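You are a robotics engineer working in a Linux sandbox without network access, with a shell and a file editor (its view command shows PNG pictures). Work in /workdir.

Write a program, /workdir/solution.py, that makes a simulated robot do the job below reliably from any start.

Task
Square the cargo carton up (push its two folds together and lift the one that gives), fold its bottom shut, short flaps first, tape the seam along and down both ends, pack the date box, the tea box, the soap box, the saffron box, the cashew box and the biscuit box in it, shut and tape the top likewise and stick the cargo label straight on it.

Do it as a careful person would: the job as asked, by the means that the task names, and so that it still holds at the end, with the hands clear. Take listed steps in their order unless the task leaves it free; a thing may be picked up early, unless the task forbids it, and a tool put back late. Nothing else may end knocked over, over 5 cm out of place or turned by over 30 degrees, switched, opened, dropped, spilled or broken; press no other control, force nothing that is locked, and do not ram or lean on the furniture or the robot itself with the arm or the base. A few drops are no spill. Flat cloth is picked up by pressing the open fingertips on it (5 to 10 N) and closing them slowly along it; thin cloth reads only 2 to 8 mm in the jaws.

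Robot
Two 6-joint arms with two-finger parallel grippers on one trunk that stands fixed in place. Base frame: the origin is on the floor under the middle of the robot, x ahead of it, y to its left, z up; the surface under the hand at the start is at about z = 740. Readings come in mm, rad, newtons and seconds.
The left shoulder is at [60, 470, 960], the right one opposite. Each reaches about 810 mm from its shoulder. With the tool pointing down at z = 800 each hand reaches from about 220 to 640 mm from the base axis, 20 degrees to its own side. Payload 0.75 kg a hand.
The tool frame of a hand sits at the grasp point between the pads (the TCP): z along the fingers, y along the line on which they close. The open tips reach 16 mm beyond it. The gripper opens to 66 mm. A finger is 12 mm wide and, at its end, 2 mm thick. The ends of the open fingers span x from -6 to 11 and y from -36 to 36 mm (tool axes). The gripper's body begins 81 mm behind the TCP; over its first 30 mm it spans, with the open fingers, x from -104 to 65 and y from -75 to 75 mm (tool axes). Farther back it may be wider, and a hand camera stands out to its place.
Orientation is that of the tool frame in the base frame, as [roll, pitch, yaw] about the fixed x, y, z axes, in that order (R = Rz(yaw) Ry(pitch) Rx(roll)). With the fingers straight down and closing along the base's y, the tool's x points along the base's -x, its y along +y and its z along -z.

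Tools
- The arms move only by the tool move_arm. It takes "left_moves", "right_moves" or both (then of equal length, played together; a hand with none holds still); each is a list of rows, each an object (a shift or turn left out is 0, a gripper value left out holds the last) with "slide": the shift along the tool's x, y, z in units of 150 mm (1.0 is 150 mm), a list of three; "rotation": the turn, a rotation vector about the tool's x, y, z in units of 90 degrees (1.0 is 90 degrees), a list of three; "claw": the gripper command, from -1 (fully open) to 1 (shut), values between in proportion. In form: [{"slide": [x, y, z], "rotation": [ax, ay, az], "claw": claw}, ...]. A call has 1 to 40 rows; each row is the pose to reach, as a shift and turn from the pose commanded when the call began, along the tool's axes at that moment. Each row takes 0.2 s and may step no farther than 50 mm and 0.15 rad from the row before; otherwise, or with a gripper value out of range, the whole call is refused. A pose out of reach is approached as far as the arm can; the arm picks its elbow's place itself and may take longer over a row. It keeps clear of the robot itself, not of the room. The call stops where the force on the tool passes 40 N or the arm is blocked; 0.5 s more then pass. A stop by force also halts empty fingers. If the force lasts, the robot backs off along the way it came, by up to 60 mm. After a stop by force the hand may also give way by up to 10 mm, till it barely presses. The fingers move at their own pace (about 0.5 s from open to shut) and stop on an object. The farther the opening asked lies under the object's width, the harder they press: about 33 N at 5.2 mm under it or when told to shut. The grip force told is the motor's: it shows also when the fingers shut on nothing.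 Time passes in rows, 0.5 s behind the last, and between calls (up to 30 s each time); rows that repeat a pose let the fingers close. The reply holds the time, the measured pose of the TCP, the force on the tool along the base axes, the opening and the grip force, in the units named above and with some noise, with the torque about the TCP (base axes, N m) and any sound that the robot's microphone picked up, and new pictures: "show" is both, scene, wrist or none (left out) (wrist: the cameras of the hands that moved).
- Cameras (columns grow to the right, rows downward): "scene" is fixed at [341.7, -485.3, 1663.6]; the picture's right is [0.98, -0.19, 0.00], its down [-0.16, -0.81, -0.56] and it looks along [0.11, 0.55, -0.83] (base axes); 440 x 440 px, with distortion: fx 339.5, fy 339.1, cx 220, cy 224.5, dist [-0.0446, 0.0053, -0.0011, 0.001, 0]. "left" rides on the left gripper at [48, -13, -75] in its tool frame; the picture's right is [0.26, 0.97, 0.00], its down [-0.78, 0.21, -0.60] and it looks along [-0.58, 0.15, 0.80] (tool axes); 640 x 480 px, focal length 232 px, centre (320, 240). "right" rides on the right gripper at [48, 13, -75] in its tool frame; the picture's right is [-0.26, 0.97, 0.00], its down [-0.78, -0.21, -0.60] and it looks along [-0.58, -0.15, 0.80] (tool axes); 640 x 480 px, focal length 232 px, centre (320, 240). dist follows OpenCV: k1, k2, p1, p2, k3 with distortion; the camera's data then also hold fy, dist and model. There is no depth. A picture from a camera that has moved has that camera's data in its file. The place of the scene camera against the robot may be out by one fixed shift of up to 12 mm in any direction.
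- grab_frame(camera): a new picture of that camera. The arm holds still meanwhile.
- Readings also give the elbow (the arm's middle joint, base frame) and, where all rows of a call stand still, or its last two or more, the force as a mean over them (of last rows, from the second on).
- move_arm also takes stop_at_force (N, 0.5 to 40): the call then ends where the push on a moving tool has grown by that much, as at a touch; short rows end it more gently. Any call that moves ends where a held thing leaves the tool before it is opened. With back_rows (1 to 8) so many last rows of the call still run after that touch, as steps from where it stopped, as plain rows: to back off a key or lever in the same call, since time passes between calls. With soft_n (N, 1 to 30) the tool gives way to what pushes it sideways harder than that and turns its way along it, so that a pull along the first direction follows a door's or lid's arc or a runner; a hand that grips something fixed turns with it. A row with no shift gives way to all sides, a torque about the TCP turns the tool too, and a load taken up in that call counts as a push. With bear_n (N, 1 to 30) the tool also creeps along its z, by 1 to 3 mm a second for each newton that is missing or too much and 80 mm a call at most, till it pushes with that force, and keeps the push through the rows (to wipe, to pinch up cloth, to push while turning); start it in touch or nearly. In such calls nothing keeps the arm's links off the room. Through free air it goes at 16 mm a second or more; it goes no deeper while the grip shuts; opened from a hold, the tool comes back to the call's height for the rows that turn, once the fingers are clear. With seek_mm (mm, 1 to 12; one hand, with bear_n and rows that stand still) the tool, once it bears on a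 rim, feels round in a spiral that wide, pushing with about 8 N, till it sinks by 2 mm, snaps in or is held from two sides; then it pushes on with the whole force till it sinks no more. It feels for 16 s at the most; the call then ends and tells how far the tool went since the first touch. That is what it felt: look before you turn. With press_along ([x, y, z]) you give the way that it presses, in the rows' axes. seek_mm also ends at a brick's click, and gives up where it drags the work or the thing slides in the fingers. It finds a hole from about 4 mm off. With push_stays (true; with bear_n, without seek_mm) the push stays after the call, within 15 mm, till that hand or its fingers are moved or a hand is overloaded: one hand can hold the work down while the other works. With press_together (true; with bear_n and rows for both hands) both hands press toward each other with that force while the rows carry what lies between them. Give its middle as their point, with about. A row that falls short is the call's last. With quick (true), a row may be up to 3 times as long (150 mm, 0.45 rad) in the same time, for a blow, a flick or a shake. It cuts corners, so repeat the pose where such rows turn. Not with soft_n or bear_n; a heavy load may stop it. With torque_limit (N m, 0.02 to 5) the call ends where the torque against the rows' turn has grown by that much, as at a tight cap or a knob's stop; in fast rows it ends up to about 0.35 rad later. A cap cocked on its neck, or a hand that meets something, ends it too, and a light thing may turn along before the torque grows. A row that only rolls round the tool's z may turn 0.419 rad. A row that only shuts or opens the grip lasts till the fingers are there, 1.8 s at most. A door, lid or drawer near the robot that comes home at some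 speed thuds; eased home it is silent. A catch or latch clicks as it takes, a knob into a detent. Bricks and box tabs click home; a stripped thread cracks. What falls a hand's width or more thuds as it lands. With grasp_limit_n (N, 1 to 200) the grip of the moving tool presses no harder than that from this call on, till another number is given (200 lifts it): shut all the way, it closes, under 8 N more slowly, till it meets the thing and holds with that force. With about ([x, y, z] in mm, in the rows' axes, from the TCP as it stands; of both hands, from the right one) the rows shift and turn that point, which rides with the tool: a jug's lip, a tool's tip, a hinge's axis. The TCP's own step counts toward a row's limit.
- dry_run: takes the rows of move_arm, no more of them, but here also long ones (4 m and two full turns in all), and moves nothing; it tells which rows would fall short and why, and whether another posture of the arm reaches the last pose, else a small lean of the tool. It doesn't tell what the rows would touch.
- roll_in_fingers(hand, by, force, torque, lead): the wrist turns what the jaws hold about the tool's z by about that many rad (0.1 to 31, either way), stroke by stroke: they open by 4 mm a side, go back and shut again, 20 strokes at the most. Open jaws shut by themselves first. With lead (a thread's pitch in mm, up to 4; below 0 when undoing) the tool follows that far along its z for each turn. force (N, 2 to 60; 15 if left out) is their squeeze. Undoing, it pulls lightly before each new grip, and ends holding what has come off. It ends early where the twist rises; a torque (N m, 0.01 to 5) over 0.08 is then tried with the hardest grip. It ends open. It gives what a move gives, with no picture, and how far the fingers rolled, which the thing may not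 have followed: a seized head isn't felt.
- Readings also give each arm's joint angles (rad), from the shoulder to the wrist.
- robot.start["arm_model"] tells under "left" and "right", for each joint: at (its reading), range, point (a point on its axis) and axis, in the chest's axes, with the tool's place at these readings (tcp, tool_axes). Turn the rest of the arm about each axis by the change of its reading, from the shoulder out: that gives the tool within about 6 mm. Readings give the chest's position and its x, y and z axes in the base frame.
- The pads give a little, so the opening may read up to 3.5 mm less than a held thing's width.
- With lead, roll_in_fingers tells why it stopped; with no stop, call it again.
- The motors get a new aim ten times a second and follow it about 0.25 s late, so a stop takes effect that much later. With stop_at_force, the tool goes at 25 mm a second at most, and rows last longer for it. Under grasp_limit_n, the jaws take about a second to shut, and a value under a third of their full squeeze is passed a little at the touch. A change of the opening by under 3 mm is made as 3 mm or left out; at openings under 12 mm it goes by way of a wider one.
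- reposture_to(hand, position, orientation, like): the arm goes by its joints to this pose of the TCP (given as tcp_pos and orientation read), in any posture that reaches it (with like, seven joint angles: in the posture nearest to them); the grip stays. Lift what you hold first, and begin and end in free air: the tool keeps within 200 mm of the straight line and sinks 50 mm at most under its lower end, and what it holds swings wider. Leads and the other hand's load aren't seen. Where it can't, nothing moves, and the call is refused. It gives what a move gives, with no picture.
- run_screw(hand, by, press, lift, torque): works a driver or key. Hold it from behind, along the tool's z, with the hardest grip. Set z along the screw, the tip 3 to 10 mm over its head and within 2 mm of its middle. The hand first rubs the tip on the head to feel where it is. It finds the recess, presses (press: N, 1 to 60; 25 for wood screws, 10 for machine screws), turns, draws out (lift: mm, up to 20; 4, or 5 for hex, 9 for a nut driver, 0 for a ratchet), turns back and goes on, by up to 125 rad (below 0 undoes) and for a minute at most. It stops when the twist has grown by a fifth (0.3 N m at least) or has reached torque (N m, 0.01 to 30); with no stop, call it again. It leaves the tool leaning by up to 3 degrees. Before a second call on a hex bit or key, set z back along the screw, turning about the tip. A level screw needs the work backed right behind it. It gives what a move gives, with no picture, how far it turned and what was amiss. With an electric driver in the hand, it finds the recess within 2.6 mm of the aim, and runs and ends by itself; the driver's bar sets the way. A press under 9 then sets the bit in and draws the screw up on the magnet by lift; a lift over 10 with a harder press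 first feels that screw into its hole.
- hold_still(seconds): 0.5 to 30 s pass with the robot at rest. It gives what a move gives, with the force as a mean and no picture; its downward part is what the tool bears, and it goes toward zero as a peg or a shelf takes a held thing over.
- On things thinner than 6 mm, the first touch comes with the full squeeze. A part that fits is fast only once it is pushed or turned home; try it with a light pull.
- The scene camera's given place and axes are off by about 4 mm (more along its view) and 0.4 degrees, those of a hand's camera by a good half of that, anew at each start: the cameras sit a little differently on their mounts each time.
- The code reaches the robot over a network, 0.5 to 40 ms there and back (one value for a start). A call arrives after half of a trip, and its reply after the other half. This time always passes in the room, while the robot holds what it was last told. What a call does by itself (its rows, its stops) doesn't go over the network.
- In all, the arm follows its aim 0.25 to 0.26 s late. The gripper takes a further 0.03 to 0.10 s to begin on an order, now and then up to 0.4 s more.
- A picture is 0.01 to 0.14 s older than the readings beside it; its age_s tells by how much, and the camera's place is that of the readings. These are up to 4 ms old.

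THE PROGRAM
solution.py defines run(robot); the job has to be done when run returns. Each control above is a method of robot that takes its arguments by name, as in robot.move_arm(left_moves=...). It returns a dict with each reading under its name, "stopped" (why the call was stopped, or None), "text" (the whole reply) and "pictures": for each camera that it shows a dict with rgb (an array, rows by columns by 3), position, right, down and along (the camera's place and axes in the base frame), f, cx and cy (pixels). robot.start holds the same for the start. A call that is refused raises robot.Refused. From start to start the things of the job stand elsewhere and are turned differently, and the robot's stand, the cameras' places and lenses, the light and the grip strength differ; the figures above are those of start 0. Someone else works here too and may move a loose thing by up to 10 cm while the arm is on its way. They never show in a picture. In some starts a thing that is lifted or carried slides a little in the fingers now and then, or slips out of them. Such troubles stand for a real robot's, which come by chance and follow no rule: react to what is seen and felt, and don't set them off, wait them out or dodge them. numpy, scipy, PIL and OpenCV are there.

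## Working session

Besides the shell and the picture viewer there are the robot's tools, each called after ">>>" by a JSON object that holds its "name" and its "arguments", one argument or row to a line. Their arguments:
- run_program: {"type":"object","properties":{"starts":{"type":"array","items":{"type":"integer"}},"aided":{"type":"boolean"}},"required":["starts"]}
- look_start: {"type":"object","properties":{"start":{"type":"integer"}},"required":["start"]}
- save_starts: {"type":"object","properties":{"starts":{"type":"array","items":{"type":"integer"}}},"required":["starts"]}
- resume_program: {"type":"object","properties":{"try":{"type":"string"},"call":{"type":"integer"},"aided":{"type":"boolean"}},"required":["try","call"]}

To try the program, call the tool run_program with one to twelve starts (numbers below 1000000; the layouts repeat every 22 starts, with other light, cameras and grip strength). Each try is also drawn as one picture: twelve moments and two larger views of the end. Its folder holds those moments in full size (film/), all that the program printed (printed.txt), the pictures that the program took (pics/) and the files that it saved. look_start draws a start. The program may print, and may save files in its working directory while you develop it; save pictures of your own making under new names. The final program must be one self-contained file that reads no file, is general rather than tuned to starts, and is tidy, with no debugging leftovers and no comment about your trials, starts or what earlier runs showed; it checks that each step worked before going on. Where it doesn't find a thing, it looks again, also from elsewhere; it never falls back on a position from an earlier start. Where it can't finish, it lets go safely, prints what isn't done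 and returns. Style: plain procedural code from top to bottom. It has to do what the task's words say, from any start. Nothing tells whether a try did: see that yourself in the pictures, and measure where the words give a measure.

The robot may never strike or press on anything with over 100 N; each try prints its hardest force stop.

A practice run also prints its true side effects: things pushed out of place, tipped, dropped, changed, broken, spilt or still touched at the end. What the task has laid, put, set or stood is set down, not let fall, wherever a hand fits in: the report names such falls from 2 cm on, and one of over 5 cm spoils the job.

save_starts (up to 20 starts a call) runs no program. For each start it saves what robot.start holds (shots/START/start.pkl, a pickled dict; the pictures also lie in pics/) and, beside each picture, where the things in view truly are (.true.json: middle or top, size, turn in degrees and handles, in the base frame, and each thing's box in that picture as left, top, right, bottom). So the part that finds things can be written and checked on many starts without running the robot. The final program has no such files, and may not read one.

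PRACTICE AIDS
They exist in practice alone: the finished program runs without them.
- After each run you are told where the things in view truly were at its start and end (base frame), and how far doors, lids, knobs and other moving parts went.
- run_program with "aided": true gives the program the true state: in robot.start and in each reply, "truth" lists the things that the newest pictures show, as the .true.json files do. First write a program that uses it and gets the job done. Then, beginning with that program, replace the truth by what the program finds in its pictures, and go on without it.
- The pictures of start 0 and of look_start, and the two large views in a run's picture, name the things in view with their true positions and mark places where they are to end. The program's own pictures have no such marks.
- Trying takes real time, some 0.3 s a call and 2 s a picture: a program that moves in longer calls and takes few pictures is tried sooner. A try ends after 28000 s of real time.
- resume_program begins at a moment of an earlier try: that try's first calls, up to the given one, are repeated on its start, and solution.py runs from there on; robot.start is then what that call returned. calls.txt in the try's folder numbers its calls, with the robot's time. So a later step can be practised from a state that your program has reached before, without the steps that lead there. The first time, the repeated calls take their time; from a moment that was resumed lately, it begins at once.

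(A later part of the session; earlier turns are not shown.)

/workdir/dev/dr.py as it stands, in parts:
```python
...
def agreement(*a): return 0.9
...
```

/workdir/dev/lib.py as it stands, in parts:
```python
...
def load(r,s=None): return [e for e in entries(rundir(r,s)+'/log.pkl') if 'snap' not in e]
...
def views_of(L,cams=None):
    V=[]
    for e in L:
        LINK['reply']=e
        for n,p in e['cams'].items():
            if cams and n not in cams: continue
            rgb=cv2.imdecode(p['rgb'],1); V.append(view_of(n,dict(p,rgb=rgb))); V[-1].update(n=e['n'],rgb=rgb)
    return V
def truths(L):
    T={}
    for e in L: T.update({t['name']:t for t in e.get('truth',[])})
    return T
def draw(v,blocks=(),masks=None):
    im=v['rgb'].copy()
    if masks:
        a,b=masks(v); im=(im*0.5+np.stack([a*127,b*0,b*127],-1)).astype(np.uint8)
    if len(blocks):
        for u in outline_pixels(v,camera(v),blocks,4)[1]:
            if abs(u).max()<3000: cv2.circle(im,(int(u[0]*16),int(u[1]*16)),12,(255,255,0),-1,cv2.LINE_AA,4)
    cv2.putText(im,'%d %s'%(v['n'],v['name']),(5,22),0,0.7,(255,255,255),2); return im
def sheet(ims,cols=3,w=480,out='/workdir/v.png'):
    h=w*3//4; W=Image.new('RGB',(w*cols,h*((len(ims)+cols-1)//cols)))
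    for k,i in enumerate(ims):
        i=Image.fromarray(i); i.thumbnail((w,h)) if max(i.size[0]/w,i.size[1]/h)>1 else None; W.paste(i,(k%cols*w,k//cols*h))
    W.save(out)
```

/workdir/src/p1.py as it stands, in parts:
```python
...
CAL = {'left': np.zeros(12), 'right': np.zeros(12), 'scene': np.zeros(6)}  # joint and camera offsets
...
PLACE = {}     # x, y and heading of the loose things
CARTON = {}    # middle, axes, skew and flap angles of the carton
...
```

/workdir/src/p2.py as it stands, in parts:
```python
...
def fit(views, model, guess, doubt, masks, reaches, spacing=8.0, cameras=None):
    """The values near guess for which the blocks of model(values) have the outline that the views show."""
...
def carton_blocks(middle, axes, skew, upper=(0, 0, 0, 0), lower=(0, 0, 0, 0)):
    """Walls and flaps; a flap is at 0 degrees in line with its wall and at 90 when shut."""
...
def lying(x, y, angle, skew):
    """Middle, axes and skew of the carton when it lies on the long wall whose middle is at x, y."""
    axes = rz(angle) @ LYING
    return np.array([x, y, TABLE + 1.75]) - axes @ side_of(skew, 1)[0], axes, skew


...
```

```bash
cd /workdir; cat src/p4.py src/p9.py; cat dev/harness.py; cat dev/b.sh dev/o.sh dev/v.py
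```

```text
# ---------------------------------------------------------------- squaring the carton and standing it up

TIP = (2, 0, 16)
ON_FLAPS, ON_BOTTOM = TABLE + 136.8, TABLE + 52.5   # the height of the carton's middle


def missed(hand):
    return norm(pose_of(hand)[0] - aim_of(hand)[0])


def drag(name, goal, spots, force):
    """Slide a thing over the table under open fingertips; spots tells where on it each hand presses."""
    start = PLACE[name]

    def press(hand, tilt, share, lift=0, push=0):
        way = beside(start, *spots[hand]) - SHOULDER[hand]
        place = start + (goal - start) * share
        axes = tilted(atan2(way[1], way[0]) + (place[2] - start[2]) / 2, tilt)
        return at(beside(place, *spots[hand]) + lift * UP, axes, TIP, -push * UP)

    tilts = {hand: min(range(10, 55, 5), key=lambda t: t / 50 + lack_of_room(
        hand, [press(hand, t, 0, 50), press(hand, t, 0), press(hand, t, 1)], 66, (name, 'table'))) for hand in spots}

    def station(*where):
        return {hand: press(hand, tilts[hand], *where) for hand in spots}

    for hand in spots:
        travel(hand, station(0, 50)[hand], station(0)[hand], station(1)[hand], gap=66)
    if locate(name, list(spots)[-1], shoot('scene', *spots)) > 12:
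        return
    glide_both([station(0, 12)], free=True)
    glide_both([station(0), station(0, 0, force)], step=5)
    glide_both([station(1, 0, force), station(1), station(1, 12)], step=8)
    glide_both([station(1, 70)], step=20, free=True)
    note_place(name, goal)
    locate(name, list(spots)[-1], shoot('scene', *spots))


def left_fold(place, y, z, push=NO_PUSH):
    """Shut fingertips beside the lying carton's left fold."""
    return at(beside(place, 0, 125 + y, z), tilted(place[2] - 90, 28, -90), TIP, rz(place[2]) @ push)


def right_fold(place, angle, y=0, z=0, push=NO_PUSH):
    """Shut fingertips in the right fold when its wall has risen by angle."""
    point = beside(place, 0, y - 120 - 170 * cos(angle), z + 1.5 + 170 * sin(angle))
    return at(point, tilted(place[2] + 90, np.interp(angle, [0, 90, 140], [26, 42, 36]), 90), TIP, rz(place[2]) @ push)


def pinch(middle, axes, skew, back=0):
    """The left hand's hold on the long bottom flap of side 3."""
    return at(middle + axes @ (side_of(skew, 3)[0] + 112 * UP), axes @ frame((-sin(18), 0, -cos(18)), (1, 0, 0)), (2, 0, back))


def in_the_middle(place):
    """Where the open carton gets to when it is pushed sideways to the middle of the table."""
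    return np.r_[beside(place, 0, min(0, 10 - place[1]), 0)[:2], place[2]]


def squaring_cost(place):
    middle = in_the_middle(place)
    arc = [right_fold(place, 0, -16), right_fold(place, 45), right_fold(place, 88), right_fold(middle, 88), right_fold(middle, 138)]
    cost = crowding(placed(flat_blocks(FLAT_SKEW), place), 10) + crowding(placed(flat_blocks(-45), middle), 10)
    cost += lack_of_room('left', [left_fold(place, 3, 0)], 0, ('carton', 'table')) + lack_of_room('right', arc, 0, ('carton', 'table'))
    return cost + lack_of_room('left', [pinch(*lying(*middle, 0), back) for back in (60, 0)], 36, ('carton',), 16)


def make_room():
    """Slide the flat carton to where both folds can be got at and it can be opened past square."""
    for _ in range(3):
        start = PLACE['carton']
        places = [start] + [np.array([x, y, a], float) for x in range(420, 541, 20) for y in range(50, 171, 20) for a in (-12, 0, 12)]
        costs = [squaring_cost(place) + norm(place - start) / 40 for place in places]
        if costs[0] < min(costs) + 3:
            return
        drag('carton', places[int(np.argmin(costs))], {'left': (0, 60, 9), 'right': (0, -210, 13)}, 6)


def table_under(hand, pose):
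    """Press on the table at a pose and tell by how much the hand's height reads too high there."""
    glide(hand, moved(pose, 8 * UP), step=10, free=True)
    glide(hand, pose, pose[:2] + (-5 * UP,), step=3)
    return pose_of(hand)[0][2] - pose[0][2]


def open_tube(higher):
    """Push the folds together till the right one gives, lift it and fold the carton over past square."""
    place, start = PLACE['carton'], max(2, 90 - CARTON['skew'])
    flat = start < 8
    arc = [right_fold(place, a) for a in np.linspace(start, 88, 5)] + [right_fold(in_the_middle(place), a) for a in (88, 113, 138)]
    travel('left', left_fold(place, 3, 50), left_fold(place, 3, 0), gap=0)
    travel('right', right_fold(place, start, -22, 50), *arc, gap=0)
    see_carton(lies=True)
    if norm(PLACE['carton'] - place) > 8:
        return
    place = PLACE['carton']
    low = table_under('left', left_fold(place, 3, 0))
    high = higher + (table_under('right', right_fold(place, 0, -16, -1.5)) if flat else 0)
    glide('right', right_fold(place, start, -16, high + 4 * flat), step=4)
    glide('right', right_fold(place, start, -10, high), step=3, free=True)
    place = np.r_[beside(place, 0, 4, 0)[:2], place[2]]

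    def squeeze(angle, force):
        way = unit([0, 240 + 170 * cos(angle), -170 * sin(angle)])
        return {'left': left_fold(place, -1, low, -force * way - 3 * UP),
                'right': right_fold(place, angle, -2, high * max(0, 1 - angle / 30), force * way)}

    ramp_up = ((2, 0), (2, 6), (2, 14), (8, 18), (14, 18), (20, 15), (30, 12), (45, 8), (60, 6), (70, 5), (85, 4))
    glide_both([squeeze(start, 0)] + [squeeze(angle, force) for angle, force in ramp_up if angle >= start], step=5)
    glide_both([{'left': left_fold(place, 4, 20), 'right': right_fold(place, 85, push=-3 * UP)}], step=5)
    place = in_the_middle(place)
    glide_both([{'left': left_fold(place, -3, 20), 'right': right_fold(place, 85, push=-2 * UP)}], step=8)
    glide('left', left_fold(place, 20, 30), left_fold(place, 45, 150), left_fold(place, 205, 200), step=20)
    note_carton(**dict(zip(('middle', 'axes', 'skew'), lying(*place, 2))))
    glide('right', *[right_fold(place, angle, push=-3 * UP) for angle in range(96, 139, 6)], step=6)
    wait(6)
    glide('right', *[right_fold(place, angle, z=(138 - angle) / 4) for angle in range(130, 79, -10)], step=8)
    glide('right', right_fold(place, 80, -50, 70), step=20, free=True)
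    PLACE['carton'] = place
    skews = (0, 30, 60, FLAT_SKEW)
    views = shoot('scene', *HANDS)
    note_carton(skew=max(skews, key=lambda skew: agreement(views, placed(flat_blocks(skew), place), card_in_room)))
    see_carton(lies=True)


def square():
    make_room()
    note_carton(**dict(zip(('middle', 'axes', 'skew'), lying(*PLACE['carton'], FLAT_SKEW))), upper=(0,) * 4, lower=(0,) * 4)
    for higher in (0, 0, 2, -2, 4):
        open_tube(higher)
        if abs(CARTON['skew']) < 15:
            return
    need(False, 'the carton does not stay open')


def carry_by_flap(goal, lift):
    """Take the open carton by a flap and stand it at goal with its bottom up."""
    skew = CARTON['skew']
    start, end = at(CARTON['middle'], CARTON['axes']), at(np.r_[goal[:2], ON_FLAPS], rz(goal[2]))
    way = [between(moved(start, lift * UP), moved(end, min(lift, 55) * UP), k / 8) for k in range(9)]
    poses = [pinch(*pose[:2], skew) for pose in [start] + way + [end]]
    hover = pinch(*start[:2], skew, 60)
    travel('left', hover, *poses, gap=36)
    see_carton(lies=start[1][2, 2] < 0.5)
    if norm(CARTON['middle'] - start[0]) > 15:
        return
    poses[0] = pinch(CARTON['middle'], CARTON['axes'], CARTON['skew'])
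    settle('left')
    glide('left', poses[0])
    grip('left', 0)
    if gap_of('left') < 0.4:
        grip('left', 36)
        glide('left', hover)
        return
    carry('left', weight=1.3, lever=(0, -87, 112))
    glide('left', *poses[1:-1], step=10)
    glide('left', moved(poses[-1], 10 * UP), step=8)
    carry('left')
    glide('left', moved(poses[-1], -2 * UP), step=4)
    grip('left', 36)
    glide('left', pinch(*end[:2], skew, 60), free=True)
    note_carton(middle=end[0], axes=end[1])
    see_carton()


def off_from(goal):
    """How far the carton is from a place; a degree counts as 2 mm."""
    return norm(np.r_[CARTON['middle'][:2] - goal[:2], 2 * wrap(heading(CARTON['axes']) - goal[2])])


def work_place():
    return np.array([398.0, -39, 149])


def stand_up():
    goal = work_place()
    park('right')
    for _ in range(5):
        stands = CARTON['axes'][2, 2] > 0.5
        if stands and off_from(goal) < 16:
            return
        carry_by_flap(goal, 15 if stands else 90)
    need(False, 'the carton does not stand where it can be worked on')


STEPS = [('survey', survey), ('square', square), ('stand', stand_up)]


def run(robot):
    LINK.update(robot=robot, reply=robot.start)
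    for number, (name, step) in enumerate(STEPS):
        step()


# ================================================================ DEV HARNESS
import pickle, sys, time, glob, traceback, copy
np.set_printoptions(precision=1, suppress=True, linewidth=220)
H = {'n': 0, 'stage': '', 'truth': {}, 'fresh': {}, 'gauge': np.zeros(3), 'clock': 0}
STD = ('mean force', 'stops so far', 'stopped in row', 'tcp_pos', 'orientation', 'wrist_force', 'moment', 'finger_gap', 'finger_force', 'joint angles', 'elbow', 'joints allow', 'chest', 'clock')
STATE = ('ARM', 'CAL', 'CAST', 'ROOM', 'PLACE', 'CARTON', 'GUN')
SKIP = ('play', 'glide', 'glide_both', 'grip', 'call', 'where', '<listcomp>', '<lambda>', 'run', '<module>', 'wait', 'shoot', 'say', 'wrapped')
def where():
    st = [f for f in traceback.extract_stack()[:-1] if f.filename == traceback.extract_stack()[-1].filename and f.name not in SKIP]
    return '/'.join(f.name for f in st[-3:]) + (':%d' % st[-1].lineno if st else '')
def say(*a):
    with open('out.txt', 'a') as f: print('%d' % H['n'], *a, file=f)
def dump(e):
    with open('log.pkl', 'ab') as f: pickle.dump(e, f)
def record(name, r, k):
    for t in r.get('truth', []): H['truth'][t['name']] = t; H['fresh'][t['name']] = H['n']
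    e = {x: v for x, v in r.items() if x != 'pictures'}
    e['cams'] = {c: dict(p, rgb=cv2.imencode('.png', p['rgb'], [cv2.IMWRITE_PNG_COMPRESSION, 1])[1]) for c, p in r.get('pictures', {}).items()}
    e.update(n=H['n'], call=name, tag=where(), stage=H['stage'], cal=dict(CAL), aim={h: ARM[h].get('aim') for h in ARM}, carton=copy.deepcopy(CARTON), gun=copy.deepcopy(GUN), place=copy.deepcopy(PLACE), moved=[h for h in HANDS if h + '_moves' in k])
    if 'clock' not in e:
        e.update({x: v for x, v in LINK['reply'].items() if x.startswith(('left_', 'right_', 'clock'))})
    H['clock'] = e['clock']; dump(e)
    extra = [l for l in r.get('text', '').split('\n') if l and not any(s in l for s in STD)] if name != 'grab_frame' and name != 'start' else []
    if extra and not all('rip' in x for x in extra) or r.get('stopped'): say('!!', e['tag'], r.get('stopped'), ' | '.join(extra)[:230])
class Proxy:
    def __init__(s, robot): s.robot = robot; s.start = robot.start; s.Refused = robot.Refused
    def __getattr__(s, name):
        def call(**k):
            if name == 'move_arm' and 'show' not in k:
                w = where()
                for key, cams in SHOW.items():
                    if key in w or key == H['stage']: k['show'] = cams
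            try: r = getattr(s.robot, name)(**k)
            except s.Refused as e:
                say('REFUSED', where(), e); raise
            H['n'] += 1; record(name, r, k); return r
        return call
_need = need
def need(condition, trouble):
    if not condition: say('NEED', where(), trouble)
    _need(condition, trouble)
def snapshot(name):
    dump({'snap': name, 'n': H['n'], 'state': copy.deepcopy({k: globals()[k] for k in STATE}), 'H': copy.deepcopy(H), 'reply': {k: v for k, v in LINK['reply'].items() if k != 'pictures'}})
def entries(path):
    with open(path, 'rb') as f:
        while True:
            try: yield pickle.load(f)
            except EOFError: return
def staged(name, step):
    def wrapped():
        H['stage'] = name; say('==', name, '%.0f s' % H['clock']); snapshot(name); t = time.process_time()
        if name == STOP: raise KeyboardInterrupt
        try: step()
        except RuntimeError: raise
        except Exception: say(traceback.format_exc()[-700:]); raise
    return wrapped
_run = run
def run(robot):
    robot = Proxy(robot); LINK['reply'] = robot.start
    if RESUME:
        e = [e for e in entries(glob.glob('/workdir/runs/%s*/log.pkl' % RESUME[0])[0]) if e.get('snap') == RESUME[1]][-1]
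        for k in STATE: globals()[k].update(e['state'][k])
        H.update(e['H']); robot.start = e['reply']; del STEPS[:[n for n, _ in STEPS].index(RESUME[1])]
    else: record('start', robot.start, {})
    STEPS[:] = [(n, staged(n, s)) for n, s in STEPS]
    try: _run(robot)
    except KeyboardInterrupt: pass
    say('== end %.0f s, cpu %.0f' % (H['clock'], time.process_time())); snapshot('end')
#!/bin/bash
# usage: b.sh 'SHOW={..};RESUME=(..);STOP=..' [extra files] : builds the dev solution
cd /workdir; o="$1"; shift
{ cat src/p?.py; cat dev/harness.py; echo "SHOW={};RESUME=None;STOP=None"; [ -f dev/probes.py ] && cat dev/probes.py; echo "$o"; for f in "$@"; do cat $f; done; } > solution.py
python3 -m py_compile solution.py
#!/bin/bash
# o.sh [run] [width] : out.txt of all starts of the last run
r=${1:--}; [ $r = - ] && r=$(ls /workdir/runs | sort | tail -1 | cut -c1-3)
for d in /workdir/runs/${r}_*; do echo "## $(basename $d)"; grep -v "${3:-^$}" $d/out.txt | cut -c1-${2:-200}; done
# v.py run start n0 n1 : per-call table
import sys; exec(open('/workdir/dev/lib.py').read())
r,s=sys.argv[1],sys.argv[2]; L=load(r,s); n0,n1=int(sys.argv[3]),int(sys.argv[4]); old={}
f=lambda v:'(%s)'%' '.join('%.0f'%x for x in v)
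for e in L:
    if not n0<=e['n']<=n1: continue
    CAL.update(e['cal']); LINK['reply']=e; o=[]
    for h in e['moved']:
        o.append('%s%s F%s g%.0f'%(h[0].upper(),f(pose_of(h)[0]-NEXT[h][0]) if (NEXT:=next((x['aim'] for x in L if x['n']==e['n']),None)) and NEXT.get(h) else '',f(e[h+'_wrist_force']),e[h+'_finger_gap']))
    for t in e.get('truth',[]):
        n=t['name']; k=None
        if n=='cargo carton': k,v='C','%s y%.0f t%.0f'%(f(t['centre']),t['yaw'],t['tilt'])
        elif n.endswith('wall'): k,v='w','%.0f'%(t['now'] if 'back' not in n else 180-t['now'])
        elif n.endswith('flap'): k,v=''.join(w[0] for w in n.split()[2:4]),'%.0f'%t['now']
        elif len(sys.argv)>5 and any(x in n for x in sys.argv[5].split(',')): k,v=n[:9],'%s y%.0f t%.0f'%(f(t.get('centre',t.get('top'))),t['yaw'],t.get('tilt',0))
        if k and old.get(k,'0')!=v.replace('-0','0'): o.append(k+'='+v); old[k]=v.replace('-0','0')
    if o: print(e['n'],e['tag'].split('/')[-1],*o)
```

```bash
cd /workdir; cat dev/probes.py dev/lib.py dev/dr.py dev/drstubs.py; python3 dev/v.py 082 3 60 115
```

```text
def tr(name): return H['truth'].get(name) if H['n'] - H['fresh'].get(name, -99) < 6 else None
_cal = calibrate
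def calibrate():
    _cal(); t = H['truth'].get('cargo carton')
    if t: H['gauge'] = np.r_[np.array(t['centre'][:2]) - PLACE['carton'][:2], 0]; say('gauge', H['gauge'])
_see = see_carton
def see_carton(*a, **k):
    before = CARTON['middle'], heading(CARTON['axes']); r = _see(*a, **k); t = tr('cargo carton'); err = ''
    if t:
        w = [CARTON['middle'] + CARTON['axes'] @ side_of(CARTON['skew'], i)[0] + H['gauge'] - t['centre'] for i in (1, 3)]
        walls = [x['now'] if 'back' not in n else 180 - x['now'] for n, x in H['truth'].items() if n.endswith('wall') and tr(n)]
        err = 'err %s %.1f true wall %s tilt %s' % (min(w, key=norm), wrap(heading(CARTON['axes']) - t['yaw'], 180), walls[:1], t['tilt'])
    say('see', where().split('/')[-2], CARTON['middle'], '%.0f skew %.0f' % (heading(CARTON['axes']), CARTON['skew']), np.round(CARTON['upper']).astype(int), 'moved %.0f' % norm(before[0] - CARTON['middle']), err,
        ' '.join(''.join(w[0] for w in n.split()[2:4]) + '%.0f' % x['now'] for n, x in H['truth'].items() if n.endswith('flap') and tr(n) and abs(x['now']) > 3))
    return r
_locate = locate
def locate(name, *a, **k):
    n0 = H['n']; r = _locate(name, *a, **k); t = H['truth'].get({'gun': 'red tape gun', 'label': 'cargo label', 'carton': 'cargo carton'}.get(name, name + ' box')); err = np.zeros(3)
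    if t: err = np.r_[PLACE[name][:2] + H['gauge'][:2] - (t['handles'][0] if name == 'gun' else t['centre'])[:2], wrap(PLACE[name][2] - t['yaw'] - 90 * (name in ('label', 'carton')), 180)]
    if H['n'] > n0 or norm(err) > 7 or 6 < r < np.inf: say('locate', name, PLACE[name], 'off %.0f' % r, 'err', err, 'calls', H['n'] - n0)
    return r
_drag = drag
def drag(name, goal, *a):
    say('drag', name, PLACE[name], goal); _drag(name, goal, *a)
import pickle,glob,json,time,sys,os
for _f in sorted(glob.glob('/workdir/src/p*.py')): exec(compile(open(_f).read(),_f,'exec'))
from PIL import Image, ImageDraw
np.set_printoptions(precision=1,suppress=True,linewidth=200)
def entries(path):
    with open(path,'rb') as f:
        while True:
            try: yield pickle.load(f)
            except EOFError: return
def rundir(r,s=None):
    if r=='-': r=sorted(glob.glob('/workdir/runs/*'))[-1].split('/')[-1][:3]
    return glob.glob('/workdir/runs/%s_start%s'%(r,'*' if s is None else s))[0]
def starts(r): return sorted(int(d.split('start')[1]) for d in glob.glob('/workdir/runs/%s_start*'%rundir(r).split('/')[-1][:3]))
def load(r,s=None): return [e for e in entries(rundir(r,s)+'/log.pkl') if 'snap' not in e]
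def snap(r,s,name):
    e=[e for e in entries(rundir(r,s)+'/log.pkl') if e.get('snap')==name][-1]
    for k,v in e['state'].items(): globals()[k].clear(); globals()[k].update(v)
    LINK['reply']=e['reply']; return e
def views_of(L,cams=None):
    V=[]
    for e in L:
        LINK['reply']=e
        for n,p in e['cams'].items():
            if cams and n not in cams: continue
            rgb=cv2.imdecode(p['rgb'],1); V.append(view_of(n,dict(p,rgb=rgb))); V[-1].update(n=e['n'],rgb=rgb)
    return V
def truths(L):
    T={}
    for e in L: T.update({t['name']:t for t in e.get('truth',[])})
    return T
def draw(v,blocks=(),masks=None):
    im=v['rgb'].copy()
    if masks:
        a,b=masks(v); im=(im*0.5+np.stack([a*127,b*0,b*127],-1)).astype(np.uint8)
    if len(blocks):
        for u in outline_pixels(v,camera(v),blocks,4)[1]:
            if abs(u).max()<3000: cv2.circle(im,(int(u[0]*16),int(u[1]*16)),12,(255,255,0),-1,cv2.LINE_AA,4)
    cv2.putText(im,'%d %s'%(v['n'],v['name']),(5,22),0,0.7,(255,255,255),2); return im
def sheet(ims,cols=3,w=480,out='/workdir/v.png'):
    h=w*3//4; W=Image.new('RGB',(w*cols,h*((len(ims)+cols-1)//cols)))
    for k,i in enumerate(ims):
        i=Image.fromarray(i); i.thumbnail((w,h)) if max(i.size[0]/w,i.size[1]/h)>1 else None; W.paste(i,(k%cols*w,k//cols*h))
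    W.save(out)
# kinematic dry run: python3 dev/dr.py layouts [-v stage]
import sys,traceback; exec(open('/workdir/dev/lib.py').read())
LAY=pickle.load(open('/workdir/dev/layouts.pkl','rb')); V=sys.argv[sys.argv.index('-v')+1].split(',') if '-v' in sys.argv else []
CAL0={k:v*0 for k,v in CAL.items()}; D={}
def motor_pose(hand,q,pose): ARM[hand].update(q=q,aim=pose[:3],asked=q); return forward(hand,q)
def anchor(hand): pass
def gap_of(h): return max(D['gap'][h],D.get('held',2))
def setr():
    for h in HANDS:
        p,R,_=forward(h,ARM[h]['q']); LINK['reply'].update({h+'_tcp_pos':p,h+'_orientation':Rotation.from_matrix(R).as_euler('xyz'),h+'_joint angles':np.radians(np.insert(ARM[h]['q'],2,0))})
def play(paths,gaps=None,free=False,**o):
    n=len(next(iter(paths.values()))); gaps={h:g if isinstance(g,list) else [g]*n for h,g in {**dict.fromkeys(paths),**(gaps or {})}.items()}
    runs={h:follow(h,ARM[h]['q'],p) for h,p in paths.items()}; st=[f for f in traceback.extract_stack() if '/src/' in f.filename and f.name not in('glide','glide_both','grip')]
    tag='/'.join(f.name for f in st[-2:])+':%d'%st[-1].lineno
    need(all(r is not None for r in runs.values()),'out of reach %s %s'%(tag,[h for h in runs if runs[h] is None])); W={}
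    for i in range(n):
        for h in paths:
            if np.abs(runs[h][i]-ARM[h]['q']).max()>26: W[h[0]+' jump']=min(W.get(h[0]+' jump',0),-np.abs(runs[h][i]-ARM[h]['q']).max())
            ARM[h].update(q=runs[h][i],aim=paths[h][i][:3])
            if gaps[h][i] is not None: D['gap'][h]=gaps[h][i]
        B={h:balls_of(h,ARM[h]['q'],D['gap'][h]) for h in HANDS}
        def put(k,v,lim):
            if v<lim: W[k]=min(W.get(k,99),v)
        put('arms',(np.linalg.norm(B['left'][0][:,None]-B['right'][0],axis=2)-B['left'][1][:,None]-B['right'][1]).min(),8)
        for h in paths:
            P,r=B[h]; body=np.r_[0:11,len(r)-8:len(r)]; put(h[0]+' beam',(distances(P,BEAM)-r).min(),13)
            if len(paths[h][i])<4: put(h[0]+' strain',-strain(runs[h][i][None]),-4)
            for k,bl in ROOM.items():
                d=distances(P,bl)-r
                if k!='carton' or 'open_tube' not in tag: put(h[0]+' '+k,(d[body] if k in('carton','table',D.get('target')) and len(paths[h][i])<4 else d).min(),6)
    D['rows']+=n+3; setr(); W={k:v for k,v in W.items() if 'unseen' not in k}
    if W: D['warn'].setdefault(tag,{}).update({k:min(v,D['warn'].get(tag,{}).get(k,99)) for k,v in W.items()})
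    if D['stage'] in V: print('  ',tag,n,*['%s %s %s'%(h[0],aim_of(h)[0].round(),ARM[h]['q'].round().astype(int)) for h in paths],{k:round(v) for k,v in W.items()})
    return True
def wait(t): D['rows']+=5*t
def shoot(*n): return [0]
def calibrate():
    for h in HANDS[::-1]: park(h)
    note_place('carton',D['lay']['flat'])
def find(views,blocks,*a):
    n=[k for k in THINGS if THINGS[k][0] is blocks][0]; return 0.9,np.array(PLACE.get(n,D['lay'].get(n)),float)
def see_carton(lies=False):
    if lies: note_carton(**dict(zip(('middle','axes','skew'),lying(*PLACE['carton'],CARTON['skew']))))
def agreement(*a): return 0.9
exec(open('/workdir/dev/drstubs.py').read())
for s in (range(20) if sys.argv[1]=='all' else eval('['+sys.argv[1]+']')):
    for g in (ARM,ROOM,PLACE,CARTON,GUN): g.clear()
    st=pickle.load(open('/workdir/shots/%d/start.pkl'%s,'rb')); LINK['reply']=dict(st,stopped=None,text=''); D.update(lay=LAY[s],gap={h:66 for h in HANDS},rows=0,warn={},info=[]); t0=time.time()
    try:
        for name,step in STEPS:
            D['stage']=name; step()
            if '-to' in sys.argv and name==sys.argv[sys.argv.index('-to')+1]: break
    except RuntimeError as e: D['info'].append('FAIL %s: %s'%(D['stage'],e))
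    print(s,'%ds cpu %d'%(D['rows']/5,time.time()-t0),*D['info'],'|','; '.join('%s %s'%(t.split('/')[-1] if 'travel' not in t else t,','.join('%s %d'%x for x in w.items())) for t,w in D['warn'].items()))
_drag=drag
def drag(name,goal,*a):
    D['info'].append('drag %s %s->%s'%(name,PLACE[name].round(),goal.round())); D['target']=name; _drag(name,goal,*a)
_mr=make_room
def make_room():
    _mr(); D['info'].append('cost %.0f'%squaring_cost(PLACE['carton']))
60 record:1168 L(1 2 -1) F(-1 0 -3) g66 R(-0 0 2) F(-0 0 -2) g66 w=2
64 record:1168 L(-1 0 1) F(1 -1 1) g0
65 record:1168 R(1 -1 -0) F(4 1 -2) g0
67 record:1168 C=(477 147 742) y-89 t0
69 record:1168 L(-1 -0 -0) F(-1 -0 2) g0
70 record:1168 L(-1 1 -3) F(1 -1 2) g0
71 record:1168 R(-0 1 0) F(-1 0 1) g0
72 record:1168 R(-2 1 -1) F(-0 -1 7) g0
73 record:1168 R(-2 1 -1) F(3 1 -3) g0
74 record:1168 R(-1 -0 -2) F(-4 -3 1) g0
75 record:1168 L(1 -1 1) F(1 5 -2) g0 R(-1 -97 -45) F(0 -5 1) g0 C=(479 153 742) y-89 t0 w=47
76 record:1168 L(2 7 1) F(-2 8 5) g0 R(7 -7 -1) F(-4 -10 2) g0 C=(483 154 742) y-88 t0 w=81
77 record:1168 L(2 3 1) F(2 0 -3) g0 R(7 -8 -3) F(-5 -6 2) g0 C=(484 164 742) y-88 t0 w=78
78 record:1168 L(8 10 1) F(-4 6 2) g0 R(4 -6 -1) F(4 -0 0) g0 C=(488 21 742) y-90 t0 w=79
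79 record:1168 L(-1 0 1) F(2 -0 -1) g0 C=(486 41 742) y-89 t0 w=24
80 record:1168 R(-3 -1 -5) F(-4 -4 1) g0
82 record:1168 R(-1 1 1) F(4 2 -0) g0
83 record:1168 R(-1 2 1) F(0 -0 -3) g0
90 record:1168 L(1 -0 2) F(-3 1 1) g0
91 record:1168 R(-0 -1 -2) F(2 0 2) g0
95 record:1168 L(-1 -0 -0) F(1 0 2) g0
96 record:1168 L(-2 0 -4) F(1 0 6) g0
97 record:1168 R(1 1 -0) F(0 -1 2) g0
98 record:1168 R(1 0 -1) F(-4 -1 1) g0
99 record:1168 L(2 2 0) F(-0 4 3) g0 R(2 -14 -1) F(-4 -8 3) g0 C=(488 47 742) y-89 t1 w=79
100 record:1168 L(5 6 0) F(0 6 5) g0 R(5 -9 1) F(-5 -10 4) g0 C=(488 47 743) y-89 t2 w=81
101 record:1168 L(3 4 -1) F(3 -1 -2) g0 R(5 -8 -2) F(-2 -3 0) g0 C=(493 59 742) y-89 t0 w=78
102 record:1168 L(6 11 -1) F(-4 6 3) g0 R(3 -6 -1) F(4 -1 0) g0 C=(493 22 742) y-90 t0 w=79
103 record:1168 L(1 -0 2) F(4 -0 -1) g0 C=(492 42 742) y-90 t0 w=24
104 record:1168 R(-4 -1 -6) F(-5 -4 0) g0
106 record:1168 R(-2 1 1) F(4 3 -1) g0
107 record:1168 R(-1 -2 1) F(0 -0 -2) g0
114 record:1168 L(-2 -2 -0) F(-3 1 1) g0 ft=1
115 record:1168 R(1 -1 3) F(1 0 2) g0
```

```bash
cd /workdir; cat dev/steps.py; cat dev/e11.py
```

```text
def lean(a, b, roll=0.):
    """Tool whose top leans a degrees to the carton's +x and b degrees to its +y; at roll 0 the tool's x runs along the carton's."""
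    z = rx(-math.radians(b)) @ ry(math.radians(a)) @ -UP
    return BOX['R'] @ rx(-math.radians(b)) @ ry(math.radians(a)) @ np.diag([1., -1, -1]) @ rz(math.radians(roll))
def local(x, y, z): return BOX['c'] + BOX['R'] @ [x, y, 52.5 + z]
def truth_box(end='bottom'):
    T = {}
    for e in LOG[-4:] + [S['last']]: T.update({t['name'][13:]: t for t in e.get('truth', []) if t['name'].startswith('cargo carton')})
    w = [n for n in T if n.endswith('wall')][0]; th = T[w]['now'] if 'back' not in w else 180 - T[w]['now']
    sk = math.radians(90 - th) * (1 if end == 'bottom' else -1); ins = T.get('inside'); ref = T.get('') or T.get('back wall')
    a = math.radians((T.get('') or ins)['yaw']); a += math.pi * round(wrap(math.atan2(BOX['R'][1, 0], BOX['R'][0, 0]) - a) / math.pi); B = rz(a)
    o = np.array(ref['centre']) - [7, -4, 0]; k = 1 if (o - BOX['c']) @ B[:, 1] > 0 else 3
    BOX.update(c=o - B @ side_of(sk, k)[0], R=B, sk=sk); ROOM['carton'] = carton_blocks(BOX['c'], B, sk, np.radians(BOX.get('up', [0, 0, 0, 0])))
    print('carton', BOX['c'], '%.1f %.1f' % (math.degrees(a), math.degrees(sk)))
def see():
    grab('scene', 'f'); end = 'bottom' if BOX['c'][2] > 830 else 'top'
    if 'DRY' in globals(): ROOM['carton'] = carton_blocks(BOX['c'], BOX['R'], 0, np.radians(BOX.get('up', [0, 0, 0, 0])))
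    else: truth_box(end)
def fold_gap(th): return float(np.interp(th, [45, 85], [36, 0]))
def near_tip(th, F=0., off=0.):
    P, o = on_flap(0, th, np.interp(th, [50, 90], [60, 54]), 0, off)
    return at(P, rz(-BOX['sk']) @ lean(np.interp(th, [0, 70], [30, 45]), -10, np.interp(th, [40, 95], [90, 10])), [2, -fold_gap(th) / 2, 16], -F * o)
def far_tip(th, F=0., off=0.):
    P, o = on_flap(2, th, np.interp(th, [50, 90], [60, 44]), np.interp(th, [40, 90], [0, -8]), off)
    return at(P, rz(-BOX['sk']) @ lean(np.interp(th, [0, 50, 90], [-20, -30, -40]), 20, np.interp(th, [35, 85], [-90, 0])), [2, -fold_gap(th) / 2, 16], -F * o)
def straddle(x, y, z, lam, w, F=0., side=0.): return at(local(x, y, z), lean(42, lam, 180), [2, w / 2, 16], BOX['R'] @ [0, side, -F])
def right_long(ps, F=0., off=0., side=0.):
    P, o = on_flap(1, ps, np.interp(ps, [0, 30, 90], [66, 60, 52]), 30, off)
    return at(P, lean(-8, np.interp(ps, [0, 90], [34, 30])), [2, 34, 16], -F * o + side * BOX['R'][:, 1])
def left_long(ps, F=0., off=0.):
    P, o = on_flap(3, ps, np.interp(ps, [0, 30, 90], [66, 62, 58]), 25, off)
    return at(P, lean(15, -32), [2, 0, 16], -F * o)
def wait(t):
    S['last'] = S['robot'].hold_still(seconds=t); note(S['last'])
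def close_flaps():
    for h, (p, R, F) in (('left', near_tip(0, off=15)), ('right', far_tip(0, off=15))): travel(h, p + [0, 0, 42], R, g=36)
    trim('left', 'right', n=1)
    both([{'left': near_tip(0, 0, 15), 'right': far_tip(0, 0, 15)}], step=12)
    trim('left', 'right', n=1, show='both', tag='f'); status(); sk = BOX['sk']
    both([{'left': near_tip(0, 0, 3), 'right': far_tip(0, 0, 3)}], step=8)
    for ths in (range(0, 15, 2), range(16, 31, 3), range(32, 61, 4), range(64, 101, 4)):
        path = {h: [] for h in HANDS}
        for th in ths:
            BOX['sk'] = sk * np.interp(th, [4, 28], [1, 0]); path['left'].append(near_tip(th, min(th / 2, 8))); path['right'].append(far_tip(th, min(th / 2, 8)))
        play(path, {h: [fold_gap(th) for th in ths] for h in HANDS}, show='both', tag='f'); status('%d' % th)
def close_long():
    p, R, F = S['aim']['left']
    play({'left': poly('left', [(p + [0, 0, 25], R), (local(115, 0, 100), R)], 12)}, {'left': 44}); BOX['up'] = [50, 0, 95, 0]; see()
    travel('left', *straddle(140, -64, 75, 0, 44))
    line('left', *straddle(135, -64, 70, 0, 44)); trim('left', n=1, show='both', tag='f'); status('over')
    play({'left': poly('left', [straddle(96, -64, 40, 0, 44), straddle(90, -66, 15, 0, 44, 8), straddle(88, -68, -10, 0, 44, 10)], 6)}, show='both', tag='f'); status('down')
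    for lams in (range(0, 25, 4), range(28, 51, 4)):
        ws = [np.interp(l, [0, 20, 48], [36, 20, 10]) for l in lams]
        play({'left': [straddle(88, np.interp(l, [0, 20], [-71, -80]), np.interp(l, [20, 48], [-10, -7]), l, w, 11) for l, w in zip(lams, ws)]}, {'left': ws}, show='both', tag='f'); status('%d' % lams[-1])
    p, R, F = S['aim']['right']; q = right_long(0, off=15)
    play({'right': poly('right', [(p + BOX['R'] @ [0, 10, 15], R), (local(-75, 30, 70), R), (local(-45, 70, 125), lean(-12, 25)), (q[0] + [0, 0, 55], q[1])], 15)}); BOX['up'] = [90, 0, 90, 42]; see()
    line('right', *right_long(0, off=15), g=66, step=12); trim('right', n=1, show='both', tag='f'); status('at')
    line('right', *right_long(0, 0, 3))
    for pss in (range(0, 37, 3), range(39, 61, 3), range(63, 91, 3)):
        Fs = [np.interp(ps, [0, 14, 78, 90], [0, 9, 11, 22]) for ps in pss]; lams = [np.interp(ps, [36, 60], [48, 22]) for ps in pss]; ws = [np.interp(ps, [40, 70], [10, 16]) for ps in pss]
        play({'right': [right_long(ps, F) for ps, F in zip(pss, Fs)], 'left': [straddle(88, -80, -7, l, w, np.interp(ps, [50, 80], [11, 3]), F * math.cos(math.radians(ps))) for ps, F, l, w in zip(pss, Fs, lams, ws)]}, {'left': ws}, show='both', tag='f'); status('%d' % pss[-1])
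    close_rest()
def close_rest():
    p, R, F = S['aim']['left']
    for d in (12, 50, 100): line('left', p - R[:, 2] * d + BOX['R'] @ [0, -min(d / 4, 4), 0], R, g=34, step=10, show='both', tag='f'); status('out')
    BOX['up'] = [90, 90, 90, 22]; see(); travel('left', *left_long(22, off=20), g=0); trim('left', n=1); line('left', *left_long(22, off=3))
    for pss in (range(22, 55, 4), range(58, 91, 4)):
        Fs = [np.interp(ps, [22, 34, 78, 90], [0, 9, 10, 16]) for ps in pss]
        play({'left': [left_long(ps, F) for ps, F in zip(pss, Fs)], 'right': [right_long(90, 22, 0, -F * math.cos(math.radians(ps))) for ps, F in zip(pss, Fs)]}, show='both', tag='f'); status('%d' % pss[-1])
    wait(15)
    both([{'left': left_long(ps, 3), 'right': right_long(ps, 3)} for ps in (85, 70, 55)] + [{'left': left_long(45, 0, 40), 'right': right_long(45, 0, 40)}], step=10, show='both', tag='f'); status('free')
def gun_grasp(H, yaw):
    G = rz(yaw); return np.array(H, float) + G @ [35, 0, -2], G @ tilted(0, 42, 180)
def pick_gun(H, yaw):
    p, R = gun_grasp(H, yaw)
    travel('right', p - R[:, 2] * 40 + [0, 0, 50], R, g=44); line('right', p - R[:, 2] * 20 + [0, 0, 22]); trim('right', n=1); line('right', p + [0, 0, 4], step=8); trim('right', n=1, show='both', tag='g'); status('at gun')
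    grip('right', 0, 4); Rg = tilted(0, 54.4, 180)
    GUN.update(R=Rg.T, p=np.array([-25., 0, -31]) + Rg.T @ np.array([230.4, -35, 0])); LOAD['right'] = (Rg.T @ np.array([75., 10, 0]), 4.)
    line('right', p + [0, 0, 24], step=5); line('right', p + [0, 0, 180], step=12, show='both', tag='g'); gun_balls()
def hold_both(z, F=0.): return at(local(88, 0, z), lean(35, 0, 180), [4, 0, 16], [0, 0, -F])
def side_press(z, F=0.): return at(local(10, -58, z), lean(15, -32), [2, 0, 16], [0, 0, -F])
def roller():
    p, R = pose('right'); return BOX['R'].T @ (p + R @ GUN['p'] - BOX['c']) - [0, 0, 52.5]
def tape():
    travel('left', *hold_both(75), g=66); trim('left', n=1); status()
    travel('right', *gp(-165, 25, 78)); gst('far')
    play({'left': poly('left', [hold_both(42), hold_both(34, 14), hold_both(0, 20), hold_both(0, 24)], 6)}, show='both', tag='g'); status('held')
    play({'right': poly('right', [gp(-160, -50, 80), gp(-150, -52, 80)], 8)}, free=0.6); gst()
    gm((-135.5, -52, 80), (-135.5, -52, 80, 8), cam=False); x = roller()[0]
    gm((x, -52, 80, 8), (x, -5, 78, 8), cam=False)
    gm((x, 2, 78, 8), (x, 12, 78, 4), (x + 3, 22, 78, 0), (x + 26, 22, 78), step=4, cam=False)
    gm((x + 27, 14, 78), (x + 27, 14, 78, 0, -9), cam=False); z = roller()[2]; assert z > 7
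    gm((x + 35, z, 78, 3, -9), (15, z, 80, 3, -9), cam=False)
    p, R, F = S['aim']['left']; play({'left': poly('left', [hold_both(3), hold_both(20), (local(150, -60, 70), R)], 10)})
    BOX['up'] = [90] * 4; see(); travel('left', *at(local(-10, -130, 60), lean(15, -32), [2, 0, 16]), g=0); status()
    gm((102, z, 76, 3, -9), cam=False); gm((104, z - 2, 38, 2, -8), cam=False); z = roller()[2]
    play({'left': poly('left', [side_press(30), side_press(0), side_press(0, 20)], 10)}, show='both', tag='g'); status('side')
    gm((114, z + 2, 38, 4, -7), step=3, cam=False)
    gm((118, 14, 38, 4, 0), (140, 12, 39, 3, 0), step=4, cam=False)
    gm((141, -6, 39, 2, 0), step=4, cam=False); assert roller()[2] < -3
    gm((135.5, -8, 38, 0, 0), (135.5, -8, 38, -9, 0), step=3, cam=False); x = roller()[0]; assert x > 120
    gm((x, -30, 38, -9, -1), step=4, cam=False); gm((x, -52, 38, -9, -1), step=4, cam=False)
    for p in ((x + 2, -52, 48, -5), (x + 14, -60, 54, -2), (x + 20, -68, 58, -2), (x + 22, -74, 62, -2), (x + 24, -76, 70, -2), (x + 40, -74, 70)): gm(*[p], cam=False)
    gm((175, -20, 75), cam=False)
    play({'left': poly('left', [side_press(2), side_press(30), (local(20, -130, 70), lean(15, -32))], 10)})
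    travel('right', *gp(-100, 120, 75, 0, 0, 250)); gst('away')
    peek('left', local(235, -60, 70), local(100, 0, -10)); travel('left', [350, 400, 1050], tilted(0, 0)); grab('scene', 'g')
def put_gun(H, yaw):
    p, R = gun_grasp(H, yaw)
    travel('right', p + [0, 0, 120], R); line('right', p + [0, 0, 45], step=12, show='both', tag='g'); gst(); LOAD.pop('right'); HELD.pop('right')
    line('right', p + [0, 0, 4], step=5, show='both', tag='g'); gst(); grip('right', 44, 4)
    play({'right': poly('right', [(p - R[:, 2] * 20 + [0, 0, 25], R), (p - R[:, 2] * 40 + [0, 0, 90], R)], 10)}, show='both', tag='g'); gst()
def vee(h, c, u, al, pitch, F=0., back=0.):
    z0 = u * SIDE[h]; R = rotvec(-u * math.radians(al)) @ rotvec(np.cross(UP, z0) * math.radians(pitch)) @ frame(z0, UP * SIDE[h]) @ rz(math.radians(-12 * (h == 'left')))
    return at(c - z0 * (123 + back), R, [2, 0, 16], F * z0)
def flip(c1, t1):
    t0 = math.degrees(math.atan2(BOX['R'][1, 0], BOX['R'][0, 0])); c0 = BOX['c'] * [1, 1, 0]; b0 = {'left': 15, 'right': 45}; F = 9; c1 = np.r_[c1, 0]
    def both_at(z, al, b, F=0., back=0.):
        k = al / 180; u = rz(math.radians((t0 - 29) * (1 - k) + (t1 + 29) * k))[:, 0]
        return {h: vee(h, c0 + (c1 - c0) * k + z * UP, u, al, b[h], F, back) for h in HANDS}
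    for h in HANDS: travel(h, *both_at(880, 0, b0, 0, 65)[h], g=66, near=np.radians([0, 0, 0, 0, -50, 0]) if h == 'left' else None)
    both([both_at(844, 0, b0, 0, 45)], free=0.7); both([both_at(844, 0, b0, 0, 12)], step=10, free=0.5); status('near')
    both([both_at(844, 0, b0), both_at(844, 0, b0, F)], step=3, show='scene', tag='v'); status('held')
    def pit(al): k = math.cos(math.radians(al)); return {'left': 0, 'right': (45 if k > 0 else 25) * k * abs(k)}
    both([both_at(870, 0, b0, F)], step=5)
    both([both_at(932, 0, pit(0), F)], step=8)
    both([both_at(932, al, pit(al), F) for al in range(5, 181, 5)], show='scene', tag='v'); status('over')
    b1 = {'left': -38, 'right': -35}
    both([both_at(890, 180, {'left': -10, 'right': -35}, F), both_at(845, 180, b1, F)], step=8, show='scene', tag='v'); status('low')
    both([both_at(824, 180, b1, F)], step=4, show='scene', tag='v'); status('down')
    both([both_at(826, 180, b1), both_at(828, 180, b1, 0, 15), both_at(860, 180, b1, 0, 60)], step=6, show='scene', tag='v'); status('free')
    BOX.update(c=c1 + 792 * UP, R=rz(math.radians(t1)), up=[0] * 4)
SIZES = {'date': (100, 55, 36), 'tea': (90, 52, 40), 'soap': (85, 52, 30), 'saffron': (60, 45, 22), 'cashew': (85, 50, 38), 'biscuit': (95, 48, 35)}
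SLOTS = {'date': (56, 1, 30, 18, 0, 0, -10), 'tea': (54, -1, 30, 18, 0, 0, -8), 'soap': (-48, 1, 28, 17, 0, 27, 8), 'saffron': (-48, -1, 28, 17, 0, 27, 8), 'cashew': (-48, 1, 34, 20, 30, 27, 8), 'biscuit': (-50, -1, 34, 20, 22, 27, 10)}
FLIP = np.diag([1., -1, -1])
def box_block(n, c, yaw): return (np.array([c[0], c[1], TABLE + SIZES[n][2] / 2]), rz(yaw), np.array(SIZES[n]) / 2)
def box_grasp(n, c, yaw, lam, e, be=0.):
    L, W, H = SIZES[n]; B = rz(yaw)
    return np.array([c[0], c[1], TABLE + H - (3 if H > 25 else -1)]) + B[:, 0] * e, B @ rx(math.radians(be)) @ ry(math.radians(lam)) @ FLIP
def pack(n, c, yaw):
    x, s, y, be, base, lam, e = SLOTS[n]; L, W, H = SIZES[n]; ROOM.pop(n); best = None
    for a in (yaw, yaw + math.pi):
        for b in (0, 5, -5, 10, -10, 15, -15, 20, -20):
            p, R = box_grasp(n, c, a, lam, e, b); q = ik('left', p, R)
            if q is None or ik('left', p + 70 * UP, R) is None or np.linalg.norm(chain('left', q)[1] - SHOULDER['left']) > 596 or abs(q[4]) < 0.3: continue
            cost = abs(b) + 3 * abs(q[5]) + max(0, 12 - clearance('left', q, 66, ('table',))) * 2
            if best is None or cost < best[0]: best = (cost, p, R, q, b)
    cost, p, R, q, b = best; print(n, 'grasp', cost, b, np.degrees(q))
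    travel('left', p + 70 * UP, R, g=66, near=q); line('left', p + 28 * UP, free=0.6, show='both', tag='p'); line('left', p, step=8, show='both', tag='p'); status('at ' + n)
    grip('left', 0, 3, grasp_limit_n=12); status('grip'); print(S['last']['left_finger_force'])
    line('left', p + 20 * UP, step=6); line('left', p + 90 * UP, show='both', tag='p'); status('up'); d = 3 if H > 25 else -1
    HELD['left'] = np.array([np.r_[(ry(math.radians(lam)) @ FLIP).T @ [u - e, 0, d - H / 2], 32] for u in (-L / 2 + 20, 0, L / 2 - 20)])
    R = BOX['R'] @ rx(s * math.radians(be)) @ ry(math.radians(lam)) @ FLIP; r = math.radians(be)
    z = 747.5 + base + (H - d) * math.cos(r) + W / 2 * math.sin(r)
    def spot(y, z, k=1.): return BOX['c'] * [1, 1, 0] + BOX['R'] @ [x + e, s * y, z], BOX['R'] @ rx(s * k * r) @ ry(math.radians(lam)) @ FLIP
    travel('left', *spot(0, 995, 0)); line('left', *spot(5, 960, 0.2), free=0.6, show='both', tag='p'); status('over')
    play({'left': poly('left', [spot(y + 8, 900), spot(y + 8, 868), spot(y - 6, 848), spot(y - 6, z + 22)], 10)}, show='both', tag='p'); status('in')
    play({'left': poly('left', [spot(y, z + 12), spot(y, z)], 4)}, show='both', tag='p'); status('down'); print(truth(n + ' box'))
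    grip('left', min(66, W + 14), 4); HELD.pop('left')
    play({'left': poly('left', [spot(y - 1, z + 25), spot(y, 880), spot(0, 965, 0)], 15)}, show='both', tag='p'); status('out'); print(truth(n + ' box'))
def shift(c1, t1, diag):
    t0 = math.degrees(math.atan2(BOX['R'][1, 0], BOX['R'][0, 0])); c0 = BOX['c'] * [1, 1, 0]; c1 = np.r_[c1, 0]; b = {'left': 30, 'right': 54}
    def both_at(k, z, F=0., back=0.):
        u = rz(math.radians(t0 + (t1 - t0) * k + diag * 29))[:, 0]; out = {}
        for h in HANDS:
            z0 = u * SIDE[h]; R = rotvec(np.cross(UP, z0) * math.radians(b[h])) @ frame(z0, -UP)
            out[h] = at(c0 + (c1 - c0) * k + z * UP - z0 * (123 + back), R, [2, 0, 16], F * z0)
        return out
    for h in HANDS: travel(h, *both_at(0, 860, 0, 65)[h], g=66, near=branch(h, [both_at(0, 860, 0, 65)[h]] + [both_at(k / 10, 820)[h] for k in range(11)]))
    both([both_at(0, 820, 0, 45)], free=0.7); both([both_at(0, 820, 0, 12)], step=10, free=0.5); status('near')
    both([both_at(0, 820), both_at(0, 820, 8)], step=3, show='both', tag='v'); status('held')
    both([both_at(k / 20, 820, 8) for k in range(1, 21)], show='both', tag='v'); status('moved')
    both([both_at(1, 820), both_at(1, 822, 0, 15), both_at(1, 865, 0, 60)], step=6, show='scene', tag='v'); status('free')
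    BOX.update(c=c1 + 792 * UP, R=rz(math.radians(t1)))
def run(robot):
    init(robot,('024',9)); quiet()
    try:
        o=np.array([383,102,740.]); C=rz(math.radians(4))
        T=[2,0,16]
        def RR(th): return C@tilted(90,np.interp(th,[0,90,150],[30,42,32]),90)
        RL=C@tilted(-90,32,-90)
        def fold(th): return np.array([0,-120-170*math.cos(math.radians(th)),170*math.sin(math.radians(th))+1])
        def rp(th,F,d=(0,0,0)): return at(o+C@(fold(th)+d),RR(th),T,[0,0,-F])
        s=o[1]-30
        both([{'left':at(o+C@[0,128,20],RL,T),'right':rp(85,3)}],step=5,show='scene',tag='sq');status()
        both([{'left':at(o+C@[0,122-s,20],RL,T),'right':rp(85,2,[0,-s,0])}],step=8,show='scene',tag='sq');status()
        o=o+C@[0,-s,0]
        both([{'left':at(o+C@[0,145,30],RL,T),'right':rp(85,3)},{'left':at(o+C@[0,170,150],RL,T)},{'left':at(o+C@[0,330,200],RL,T)}],show='scene',tag='sq');status()
        for th in (100,120,135,148):
            play({'right':poly('right',[rp(th-8,2),rp(th,2)],5)},show='scene',tag='sq');status(str(th))
        play({'right':poly('right',[rp(th,0,[0,0,(148-th)*0.25]) for th in range(140,79,-10)],8)},show='scene',tag='sq');status()
        line('right',S['aim']['right'][0]+[0,-60,60],show='scene',tag='sq');status()
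        grip('right',0,20,show='both',tag='sq');status()
    finally: finish()
```

```bash
cd /workdir; cat > /tmp/a.py <<'E'
exec(open('/workdir/dev/lib.py').read())
L=load('082',1); ims=[]
es=[e for e in L if 100<=e['n']<=113 and e['call']=='grab_frame']
print([(e['n'],list(e['cams']),e['tag'].split('/')[-2:]) for e in es])
e=es[3]; CAL.update(e['cal']); CARTON.update(e['carton']); PLACE.update(e['place']); print(CARTON['skew'],PLACE['carton'])
T=truths([x for x in L if x['n']<=113]); print(T['cargo carton']['centre'],T['cargo carton']['yaw'],[(n,t['now']) for n,t in T.items() if n.endswith('wall')])
V=views_of(es[3:6])
for sk in (CARTON['skew'],60):
    v=fit(V,lambda v:carton_blocks(*lying(*v)),np.r_[PLACE['carton'],sk],[20,20,6,20],card_in_room,(20,10,5,3)); B=carton_blocks(*lying(*v))
    print(v,[round(agreement([x],B,card_in_room),2) for x in V],agreement(V,B,card_in_room))
sheet([draw(x,B,card_in_room) for x in V],3,520)
E
python3 /tmp/a.py
```

```text
[(100, ['left'], ['see_carton', 'record:1168']), (101, ['right'], ['see_carton', 'record:1168']), (103, ['left'], ['look', 'record:1168']), (105, ['right'], ['look', 'record:1168']), (107, ['left'], ['look', 'record:1168']), (109, ['right'], ['look', 'record:1168']), (111, ['left'], ['look', 'record:1168']), (113, ['right'], ['look', 'record:1168'])]
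30 [484.9  13.   12.6]
[487.0, 44.0, 742.0] -79.0 [('cargo carton back wall', 146.1), ('cargo carton right wall', 33.9), ('cargo carton left wall', 33.9)]
[489.8   8.6   9.9  34. ] [np.float32(0.57), np.float32(0.16), np.float32(0.62)] 0.43462265
[486.   47.9  11.3  58.3] [np.float32(0.9), np.float32(0.76), np.float32(0.84)] 0.8469845
```

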